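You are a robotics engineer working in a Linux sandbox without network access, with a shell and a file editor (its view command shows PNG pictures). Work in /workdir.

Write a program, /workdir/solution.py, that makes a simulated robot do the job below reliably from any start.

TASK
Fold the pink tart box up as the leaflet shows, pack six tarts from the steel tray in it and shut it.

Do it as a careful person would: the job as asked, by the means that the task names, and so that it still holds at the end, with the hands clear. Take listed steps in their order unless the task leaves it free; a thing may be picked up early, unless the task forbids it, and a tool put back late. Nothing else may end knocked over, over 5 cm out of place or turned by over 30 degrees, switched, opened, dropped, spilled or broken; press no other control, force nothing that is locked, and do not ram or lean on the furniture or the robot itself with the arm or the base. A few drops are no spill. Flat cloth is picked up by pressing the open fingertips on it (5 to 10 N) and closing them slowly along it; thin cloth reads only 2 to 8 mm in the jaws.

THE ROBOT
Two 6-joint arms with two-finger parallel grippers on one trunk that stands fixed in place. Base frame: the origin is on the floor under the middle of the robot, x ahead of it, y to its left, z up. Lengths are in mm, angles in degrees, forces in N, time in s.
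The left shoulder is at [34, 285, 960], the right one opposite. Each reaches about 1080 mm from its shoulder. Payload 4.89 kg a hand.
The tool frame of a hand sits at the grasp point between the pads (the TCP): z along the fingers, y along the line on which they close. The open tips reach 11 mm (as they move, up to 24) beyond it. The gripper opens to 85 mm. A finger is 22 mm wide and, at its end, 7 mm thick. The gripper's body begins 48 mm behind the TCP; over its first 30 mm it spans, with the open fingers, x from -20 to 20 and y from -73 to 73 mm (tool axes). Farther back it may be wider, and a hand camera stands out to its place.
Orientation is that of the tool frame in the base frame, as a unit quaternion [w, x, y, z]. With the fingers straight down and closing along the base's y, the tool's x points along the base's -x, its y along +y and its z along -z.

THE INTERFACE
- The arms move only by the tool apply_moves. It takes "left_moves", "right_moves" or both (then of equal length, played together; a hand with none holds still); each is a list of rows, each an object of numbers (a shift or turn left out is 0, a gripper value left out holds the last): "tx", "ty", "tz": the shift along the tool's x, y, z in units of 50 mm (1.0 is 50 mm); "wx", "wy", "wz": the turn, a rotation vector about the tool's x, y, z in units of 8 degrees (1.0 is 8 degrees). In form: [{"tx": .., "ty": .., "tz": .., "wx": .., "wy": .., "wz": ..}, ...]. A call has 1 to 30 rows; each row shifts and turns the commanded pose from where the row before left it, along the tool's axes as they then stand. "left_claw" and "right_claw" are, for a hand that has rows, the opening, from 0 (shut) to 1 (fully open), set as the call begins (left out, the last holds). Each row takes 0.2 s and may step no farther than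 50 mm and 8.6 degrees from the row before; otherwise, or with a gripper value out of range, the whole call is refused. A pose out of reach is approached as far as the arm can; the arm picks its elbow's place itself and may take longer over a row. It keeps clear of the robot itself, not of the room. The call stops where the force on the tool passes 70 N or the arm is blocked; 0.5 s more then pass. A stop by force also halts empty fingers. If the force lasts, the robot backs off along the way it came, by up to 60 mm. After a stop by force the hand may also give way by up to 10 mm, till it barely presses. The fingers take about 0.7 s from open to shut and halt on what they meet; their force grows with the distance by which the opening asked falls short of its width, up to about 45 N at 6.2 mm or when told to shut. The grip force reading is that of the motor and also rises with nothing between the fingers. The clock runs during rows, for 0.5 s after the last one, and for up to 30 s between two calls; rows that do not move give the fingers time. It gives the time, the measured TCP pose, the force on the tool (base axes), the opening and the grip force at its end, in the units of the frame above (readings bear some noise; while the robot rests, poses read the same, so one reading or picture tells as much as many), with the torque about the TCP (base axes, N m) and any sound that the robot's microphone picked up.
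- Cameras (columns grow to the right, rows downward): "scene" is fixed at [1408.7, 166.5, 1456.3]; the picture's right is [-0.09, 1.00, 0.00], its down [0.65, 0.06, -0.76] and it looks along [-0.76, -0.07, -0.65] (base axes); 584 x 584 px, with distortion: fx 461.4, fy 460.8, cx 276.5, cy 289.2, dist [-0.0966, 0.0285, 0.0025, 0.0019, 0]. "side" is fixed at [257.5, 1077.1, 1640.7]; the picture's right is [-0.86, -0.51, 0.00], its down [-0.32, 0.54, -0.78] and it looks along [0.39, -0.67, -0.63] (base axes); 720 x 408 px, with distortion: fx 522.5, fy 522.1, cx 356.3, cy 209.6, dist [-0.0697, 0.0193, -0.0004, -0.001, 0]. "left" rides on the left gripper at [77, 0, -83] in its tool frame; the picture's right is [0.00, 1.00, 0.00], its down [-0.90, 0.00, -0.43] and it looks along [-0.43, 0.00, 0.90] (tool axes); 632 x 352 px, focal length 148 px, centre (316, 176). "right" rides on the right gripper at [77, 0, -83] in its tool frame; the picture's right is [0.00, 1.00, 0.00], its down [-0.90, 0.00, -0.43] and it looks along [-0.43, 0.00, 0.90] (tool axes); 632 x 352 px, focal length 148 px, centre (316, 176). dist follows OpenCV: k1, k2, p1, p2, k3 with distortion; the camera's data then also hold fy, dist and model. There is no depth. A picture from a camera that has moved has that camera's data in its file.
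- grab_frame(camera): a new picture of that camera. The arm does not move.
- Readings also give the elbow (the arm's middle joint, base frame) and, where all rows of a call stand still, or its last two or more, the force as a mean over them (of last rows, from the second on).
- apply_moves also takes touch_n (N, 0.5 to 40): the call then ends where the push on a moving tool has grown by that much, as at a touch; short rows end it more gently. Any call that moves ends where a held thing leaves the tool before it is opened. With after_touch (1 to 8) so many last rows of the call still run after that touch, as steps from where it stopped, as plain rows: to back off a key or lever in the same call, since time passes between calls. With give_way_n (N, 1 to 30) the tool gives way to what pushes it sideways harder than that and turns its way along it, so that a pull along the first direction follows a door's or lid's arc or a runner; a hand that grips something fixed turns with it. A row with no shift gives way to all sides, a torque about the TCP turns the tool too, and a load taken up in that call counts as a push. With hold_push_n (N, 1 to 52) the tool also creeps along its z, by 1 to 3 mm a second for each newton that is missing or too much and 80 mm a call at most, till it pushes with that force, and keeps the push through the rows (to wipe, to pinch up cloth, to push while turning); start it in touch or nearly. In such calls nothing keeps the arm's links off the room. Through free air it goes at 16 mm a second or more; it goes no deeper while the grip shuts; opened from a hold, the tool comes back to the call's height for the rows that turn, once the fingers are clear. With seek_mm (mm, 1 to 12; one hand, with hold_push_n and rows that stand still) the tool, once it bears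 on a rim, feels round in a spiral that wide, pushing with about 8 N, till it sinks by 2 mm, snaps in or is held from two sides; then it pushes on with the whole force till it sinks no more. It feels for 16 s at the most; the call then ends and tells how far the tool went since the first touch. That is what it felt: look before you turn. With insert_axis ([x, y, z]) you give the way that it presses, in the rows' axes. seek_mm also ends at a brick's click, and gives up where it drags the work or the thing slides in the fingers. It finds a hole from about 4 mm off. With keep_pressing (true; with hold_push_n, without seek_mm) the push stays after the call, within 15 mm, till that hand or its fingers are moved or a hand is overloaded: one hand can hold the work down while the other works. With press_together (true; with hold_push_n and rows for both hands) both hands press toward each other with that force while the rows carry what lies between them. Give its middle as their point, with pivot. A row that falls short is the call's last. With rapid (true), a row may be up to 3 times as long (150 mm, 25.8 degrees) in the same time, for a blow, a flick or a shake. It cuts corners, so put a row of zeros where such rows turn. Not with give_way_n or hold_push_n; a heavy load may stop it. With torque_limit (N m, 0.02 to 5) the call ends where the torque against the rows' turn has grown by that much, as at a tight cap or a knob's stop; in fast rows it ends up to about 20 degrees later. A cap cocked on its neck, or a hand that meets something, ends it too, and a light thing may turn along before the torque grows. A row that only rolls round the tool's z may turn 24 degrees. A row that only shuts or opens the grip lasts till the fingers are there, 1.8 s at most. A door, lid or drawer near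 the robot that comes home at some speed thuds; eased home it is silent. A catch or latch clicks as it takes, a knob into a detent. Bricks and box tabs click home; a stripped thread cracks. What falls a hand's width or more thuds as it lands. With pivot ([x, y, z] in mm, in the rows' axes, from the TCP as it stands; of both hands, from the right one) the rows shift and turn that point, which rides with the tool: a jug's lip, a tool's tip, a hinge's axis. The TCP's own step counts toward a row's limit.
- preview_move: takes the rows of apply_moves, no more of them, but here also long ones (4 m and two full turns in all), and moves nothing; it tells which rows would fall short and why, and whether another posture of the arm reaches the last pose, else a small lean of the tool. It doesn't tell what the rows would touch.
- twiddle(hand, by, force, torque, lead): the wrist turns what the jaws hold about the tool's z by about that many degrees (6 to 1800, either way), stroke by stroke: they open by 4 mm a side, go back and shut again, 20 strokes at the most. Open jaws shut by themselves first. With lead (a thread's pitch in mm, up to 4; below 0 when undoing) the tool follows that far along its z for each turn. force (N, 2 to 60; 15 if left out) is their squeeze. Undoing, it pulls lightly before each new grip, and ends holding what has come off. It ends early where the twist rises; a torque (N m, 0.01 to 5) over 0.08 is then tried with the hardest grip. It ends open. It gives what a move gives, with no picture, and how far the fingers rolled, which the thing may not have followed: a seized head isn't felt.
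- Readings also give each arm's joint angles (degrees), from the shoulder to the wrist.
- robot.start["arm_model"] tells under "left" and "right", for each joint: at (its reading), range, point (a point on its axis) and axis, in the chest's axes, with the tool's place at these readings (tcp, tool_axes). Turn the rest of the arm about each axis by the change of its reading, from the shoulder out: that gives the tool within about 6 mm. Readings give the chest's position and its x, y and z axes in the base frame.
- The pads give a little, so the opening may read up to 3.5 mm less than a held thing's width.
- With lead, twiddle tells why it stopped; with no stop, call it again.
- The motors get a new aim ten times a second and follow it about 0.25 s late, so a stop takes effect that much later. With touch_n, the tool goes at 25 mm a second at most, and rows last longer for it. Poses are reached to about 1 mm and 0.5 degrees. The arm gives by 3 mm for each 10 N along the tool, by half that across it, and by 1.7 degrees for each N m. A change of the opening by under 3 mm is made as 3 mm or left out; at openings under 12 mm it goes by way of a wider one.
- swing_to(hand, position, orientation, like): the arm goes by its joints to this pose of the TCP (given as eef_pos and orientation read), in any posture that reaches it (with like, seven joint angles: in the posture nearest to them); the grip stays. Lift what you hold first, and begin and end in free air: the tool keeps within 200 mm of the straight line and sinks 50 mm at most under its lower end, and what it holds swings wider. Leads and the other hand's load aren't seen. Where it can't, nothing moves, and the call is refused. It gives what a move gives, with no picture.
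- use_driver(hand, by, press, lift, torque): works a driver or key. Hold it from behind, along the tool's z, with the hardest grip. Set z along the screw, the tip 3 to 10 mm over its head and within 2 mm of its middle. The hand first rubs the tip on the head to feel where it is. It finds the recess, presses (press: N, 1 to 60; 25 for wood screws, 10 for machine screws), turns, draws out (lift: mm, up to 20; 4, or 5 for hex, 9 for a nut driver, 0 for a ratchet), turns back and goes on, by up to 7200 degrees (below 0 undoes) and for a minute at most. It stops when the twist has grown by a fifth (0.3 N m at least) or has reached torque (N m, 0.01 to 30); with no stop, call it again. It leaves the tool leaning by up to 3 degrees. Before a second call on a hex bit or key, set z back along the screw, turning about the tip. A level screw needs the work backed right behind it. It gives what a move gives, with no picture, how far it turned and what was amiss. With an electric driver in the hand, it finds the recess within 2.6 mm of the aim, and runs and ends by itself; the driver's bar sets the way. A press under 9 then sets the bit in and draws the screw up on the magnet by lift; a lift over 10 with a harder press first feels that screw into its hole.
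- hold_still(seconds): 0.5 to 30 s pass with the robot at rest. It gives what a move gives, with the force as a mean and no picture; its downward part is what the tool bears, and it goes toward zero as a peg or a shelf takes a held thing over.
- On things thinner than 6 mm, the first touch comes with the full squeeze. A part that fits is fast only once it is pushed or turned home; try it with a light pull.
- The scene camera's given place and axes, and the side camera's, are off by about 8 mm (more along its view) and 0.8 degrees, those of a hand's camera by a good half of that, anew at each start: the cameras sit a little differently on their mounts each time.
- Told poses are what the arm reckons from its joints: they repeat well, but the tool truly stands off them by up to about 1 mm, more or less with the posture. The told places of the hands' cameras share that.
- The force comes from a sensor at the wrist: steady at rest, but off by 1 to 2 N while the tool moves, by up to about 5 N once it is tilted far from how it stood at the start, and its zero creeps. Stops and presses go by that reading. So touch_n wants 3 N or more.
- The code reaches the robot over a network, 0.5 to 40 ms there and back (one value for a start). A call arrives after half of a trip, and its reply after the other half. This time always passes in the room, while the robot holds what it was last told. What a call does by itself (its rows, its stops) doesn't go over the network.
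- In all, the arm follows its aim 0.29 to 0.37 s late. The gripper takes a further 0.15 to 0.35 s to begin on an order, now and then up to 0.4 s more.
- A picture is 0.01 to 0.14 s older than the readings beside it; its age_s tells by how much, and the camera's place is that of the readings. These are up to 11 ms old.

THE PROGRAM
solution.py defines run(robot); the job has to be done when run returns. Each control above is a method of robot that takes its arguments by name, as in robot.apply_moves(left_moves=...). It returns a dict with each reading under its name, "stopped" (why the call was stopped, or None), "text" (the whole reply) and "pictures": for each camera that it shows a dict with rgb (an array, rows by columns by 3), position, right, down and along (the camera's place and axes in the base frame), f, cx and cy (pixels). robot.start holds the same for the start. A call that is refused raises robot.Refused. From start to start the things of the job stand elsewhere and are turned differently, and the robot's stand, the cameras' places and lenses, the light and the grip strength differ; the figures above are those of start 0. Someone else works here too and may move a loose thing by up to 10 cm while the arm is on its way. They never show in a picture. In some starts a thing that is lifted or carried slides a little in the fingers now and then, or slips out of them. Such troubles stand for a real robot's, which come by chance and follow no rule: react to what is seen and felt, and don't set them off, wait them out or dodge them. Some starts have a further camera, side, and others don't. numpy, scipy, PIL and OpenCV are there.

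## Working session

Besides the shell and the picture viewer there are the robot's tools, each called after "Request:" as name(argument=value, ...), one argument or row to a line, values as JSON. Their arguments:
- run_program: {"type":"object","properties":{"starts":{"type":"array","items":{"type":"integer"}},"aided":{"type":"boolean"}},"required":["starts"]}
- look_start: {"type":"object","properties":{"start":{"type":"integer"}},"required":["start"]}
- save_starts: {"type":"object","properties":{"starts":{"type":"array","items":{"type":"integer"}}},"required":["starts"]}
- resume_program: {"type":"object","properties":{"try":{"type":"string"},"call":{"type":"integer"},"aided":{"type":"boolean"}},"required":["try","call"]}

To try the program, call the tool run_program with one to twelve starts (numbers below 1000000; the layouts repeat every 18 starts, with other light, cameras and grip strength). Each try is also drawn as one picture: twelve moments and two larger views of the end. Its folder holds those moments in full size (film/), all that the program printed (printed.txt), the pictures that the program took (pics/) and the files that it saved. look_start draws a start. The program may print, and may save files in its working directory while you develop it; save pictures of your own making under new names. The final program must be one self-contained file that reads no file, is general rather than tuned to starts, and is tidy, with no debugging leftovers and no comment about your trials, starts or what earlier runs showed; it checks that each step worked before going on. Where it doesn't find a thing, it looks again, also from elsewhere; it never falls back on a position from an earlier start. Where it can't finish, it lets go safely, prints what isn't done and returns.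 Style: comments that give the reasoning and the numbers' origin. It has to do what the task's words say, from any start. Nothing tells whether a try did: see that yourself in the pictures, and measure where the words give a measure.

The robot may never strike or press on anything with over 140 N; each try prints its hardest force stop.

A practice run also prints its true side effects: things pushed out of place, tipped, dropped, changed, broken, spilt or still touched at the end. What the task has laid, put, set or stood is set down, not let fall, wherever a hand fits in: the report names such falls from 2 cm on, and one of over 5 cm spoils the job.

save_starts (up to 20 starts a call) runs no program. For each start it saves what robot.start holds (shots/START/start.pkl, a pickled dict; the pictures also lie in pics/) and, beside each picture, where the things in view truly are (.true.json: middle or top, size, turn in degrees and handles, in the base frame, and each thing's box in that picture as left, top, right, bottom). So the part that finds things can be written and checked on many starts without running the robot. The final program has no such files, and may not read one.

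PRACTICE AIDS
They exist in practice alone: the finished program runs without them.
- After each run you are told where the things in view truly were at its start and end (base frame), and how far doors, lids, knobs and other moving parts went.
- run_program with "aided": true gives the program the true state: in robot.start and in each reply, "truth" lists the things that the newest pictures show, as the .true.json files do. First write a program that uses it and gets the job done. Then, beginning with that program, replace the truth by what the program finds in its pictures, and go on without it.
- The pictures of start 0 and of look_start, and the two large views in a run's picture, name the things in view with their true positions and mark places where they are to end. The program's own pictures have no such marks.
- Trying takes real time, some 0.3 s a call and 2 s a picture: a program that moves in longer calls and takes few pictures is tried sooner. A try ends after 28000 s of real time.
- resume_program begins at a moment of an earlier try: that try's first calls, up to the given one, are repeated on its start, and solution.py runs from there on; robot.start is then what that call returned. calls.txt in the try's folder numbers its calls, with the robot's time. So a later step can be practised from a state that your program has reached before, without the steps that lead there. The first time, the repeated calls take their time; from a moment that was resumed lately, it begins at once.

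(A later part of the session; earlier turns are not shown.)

View /workdir/v/a1.png

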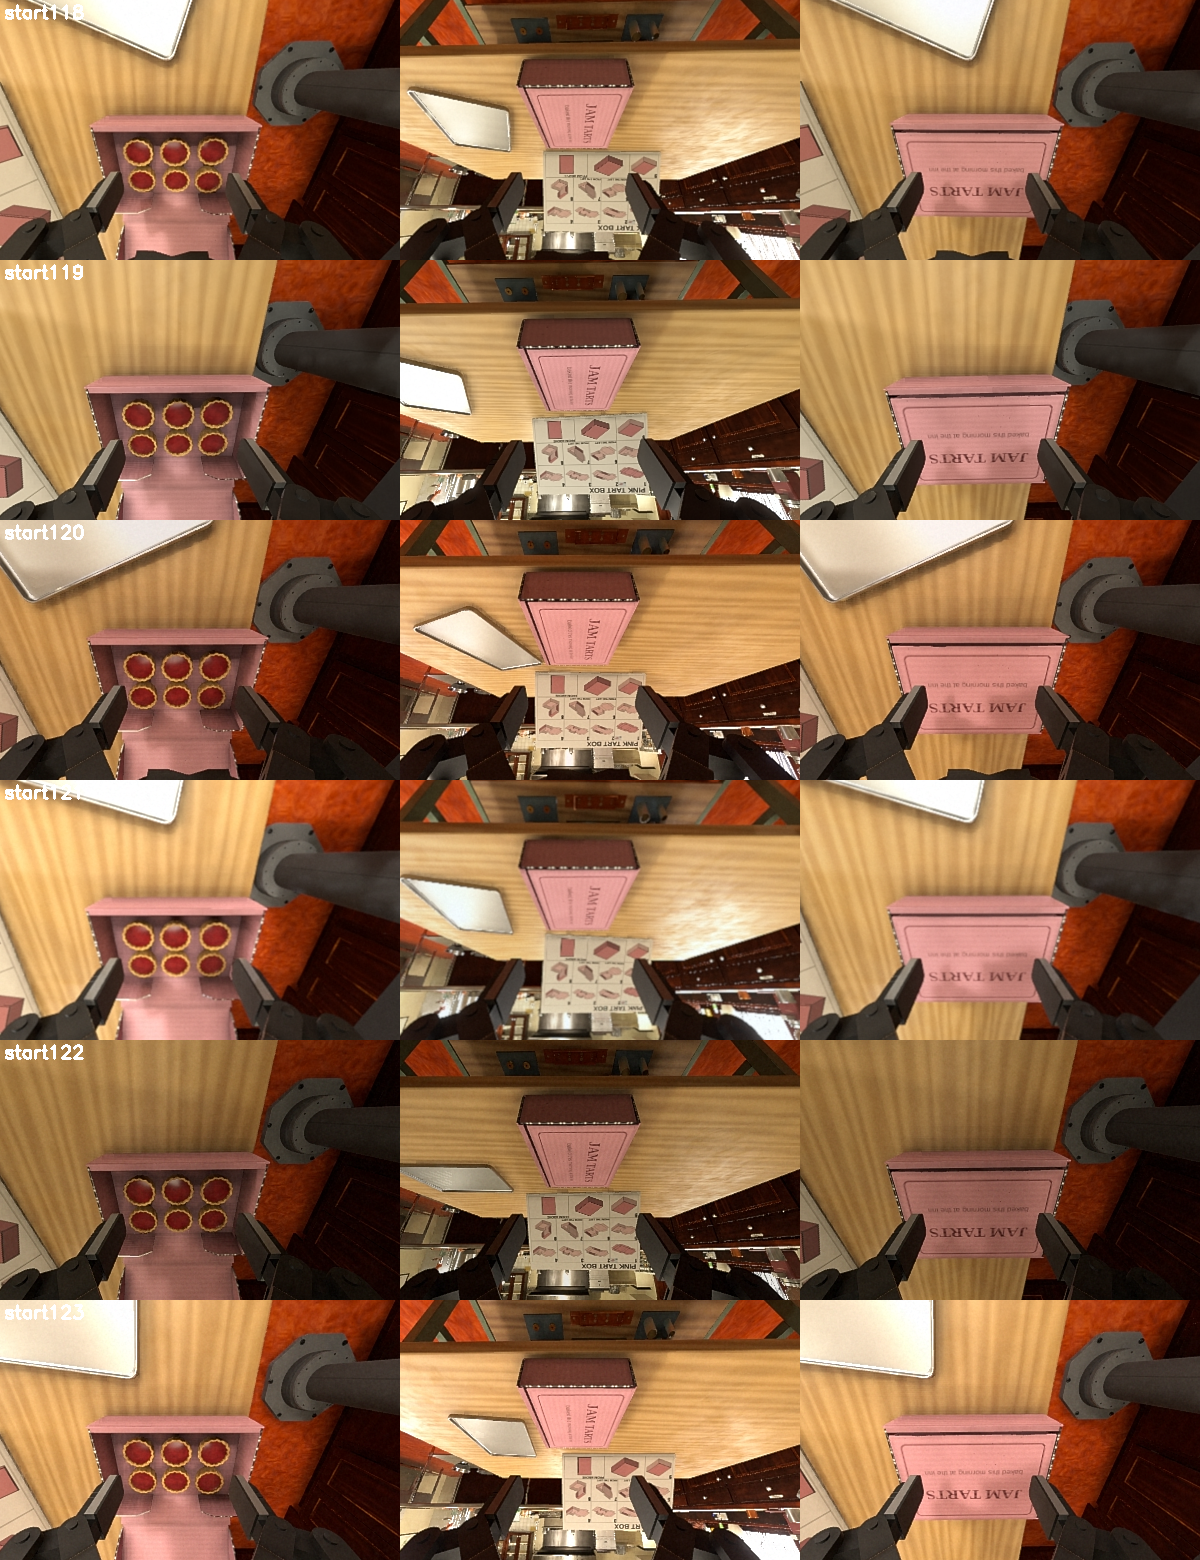

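View /workdir/v/a2.png

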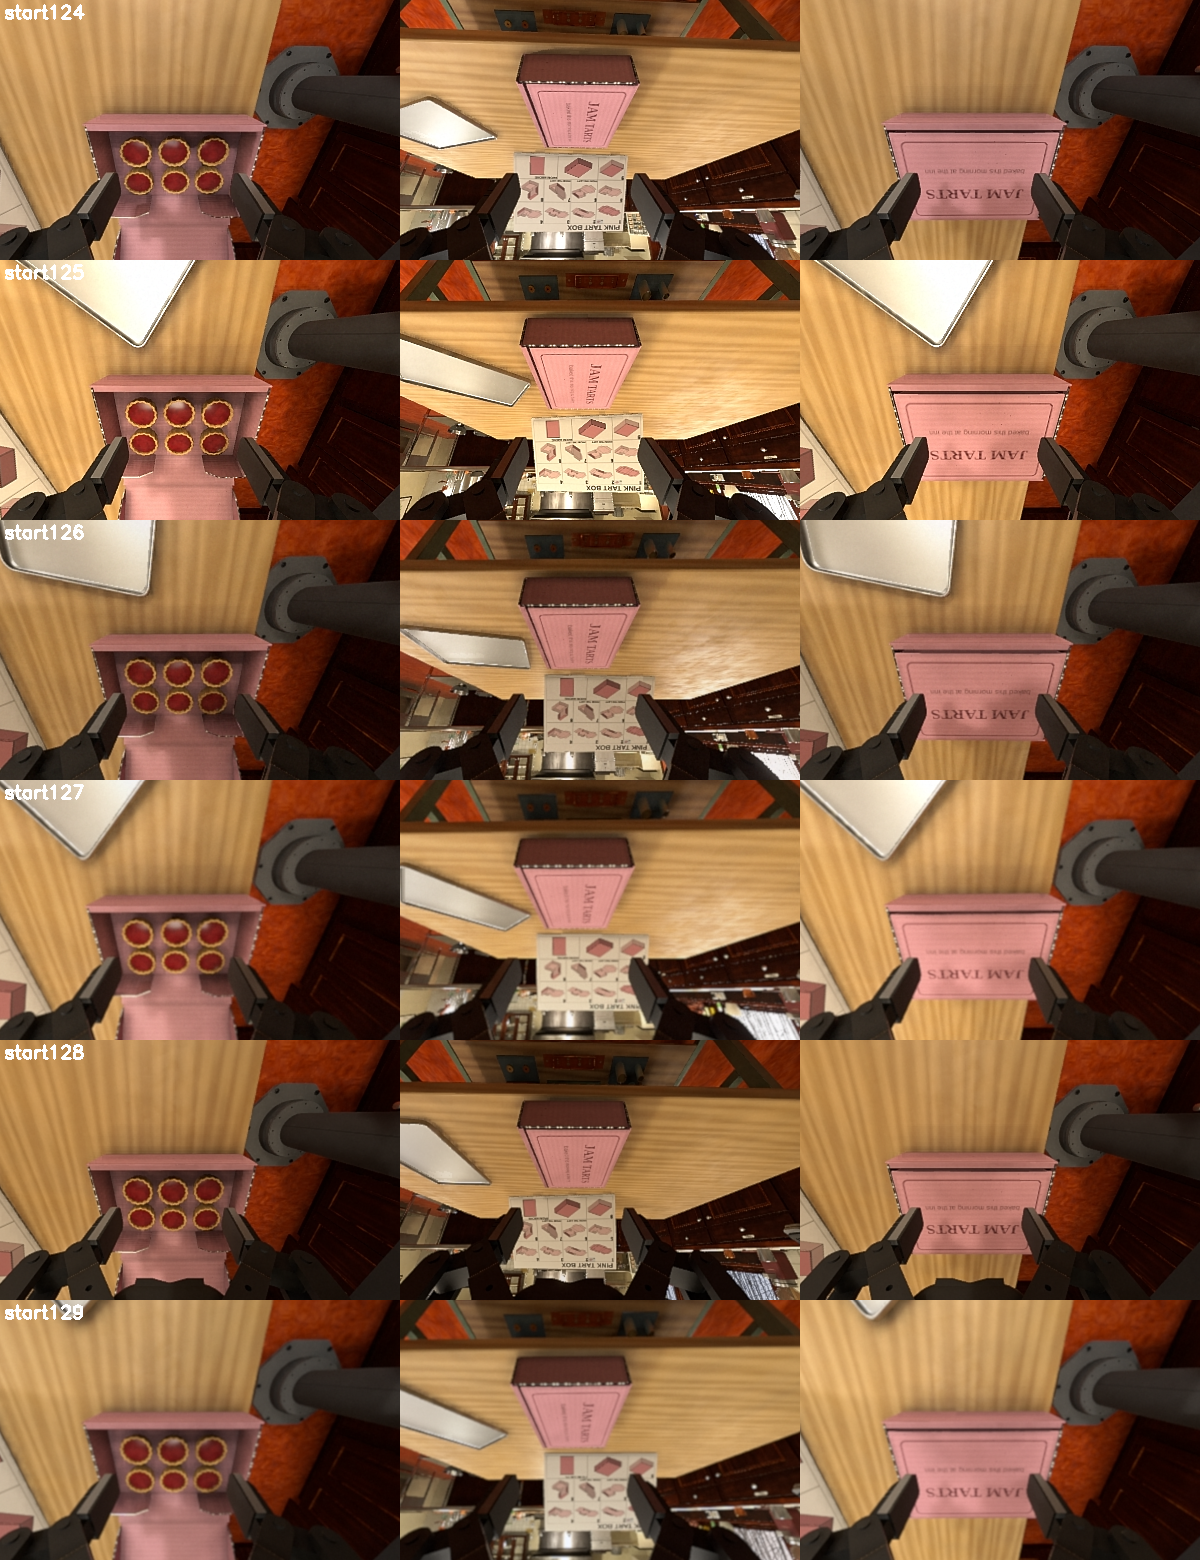

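View /workdir/runs/073_start123/film.png

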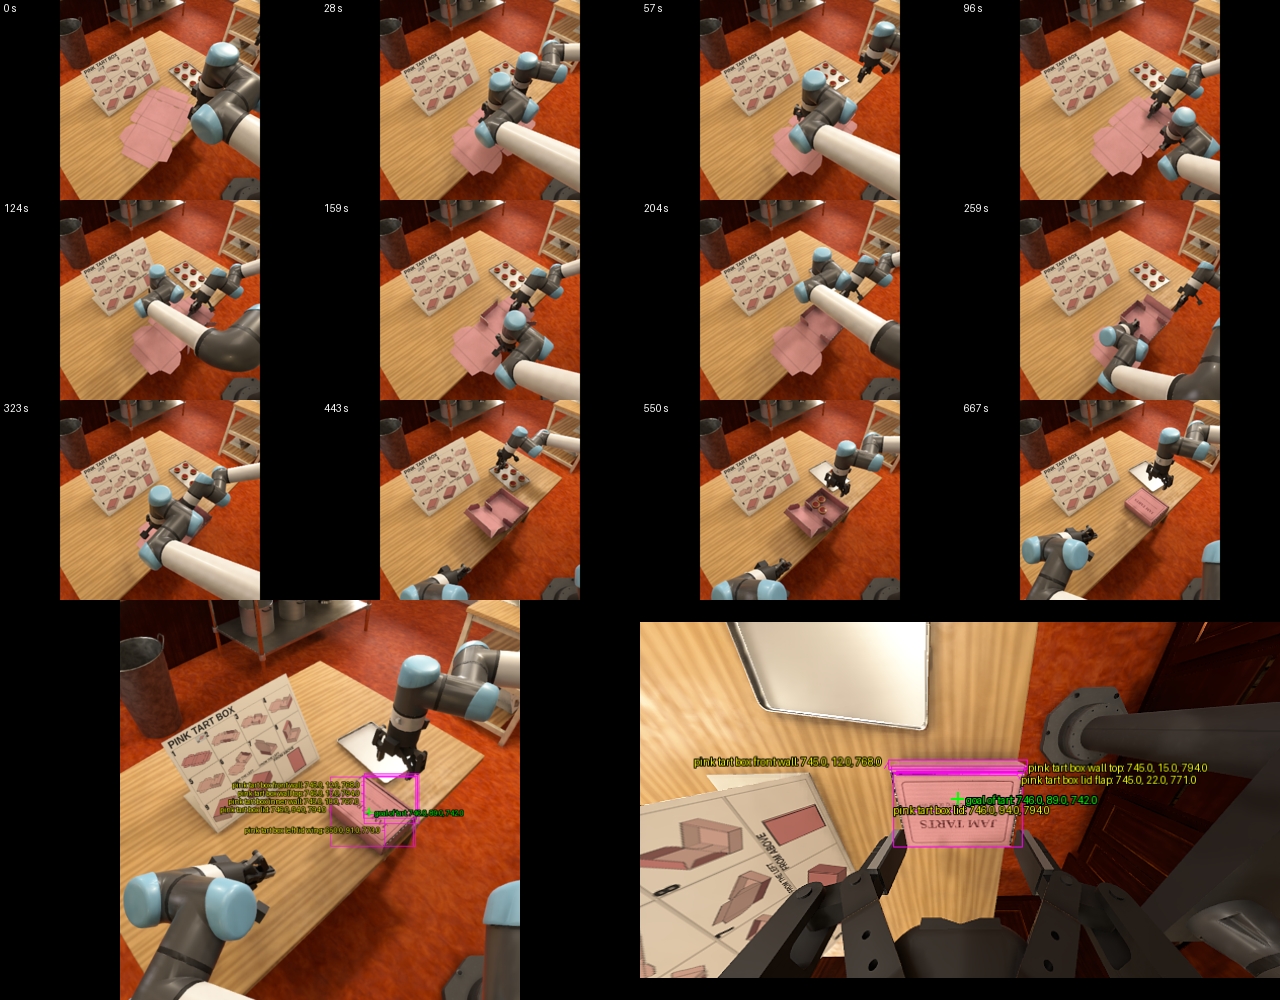

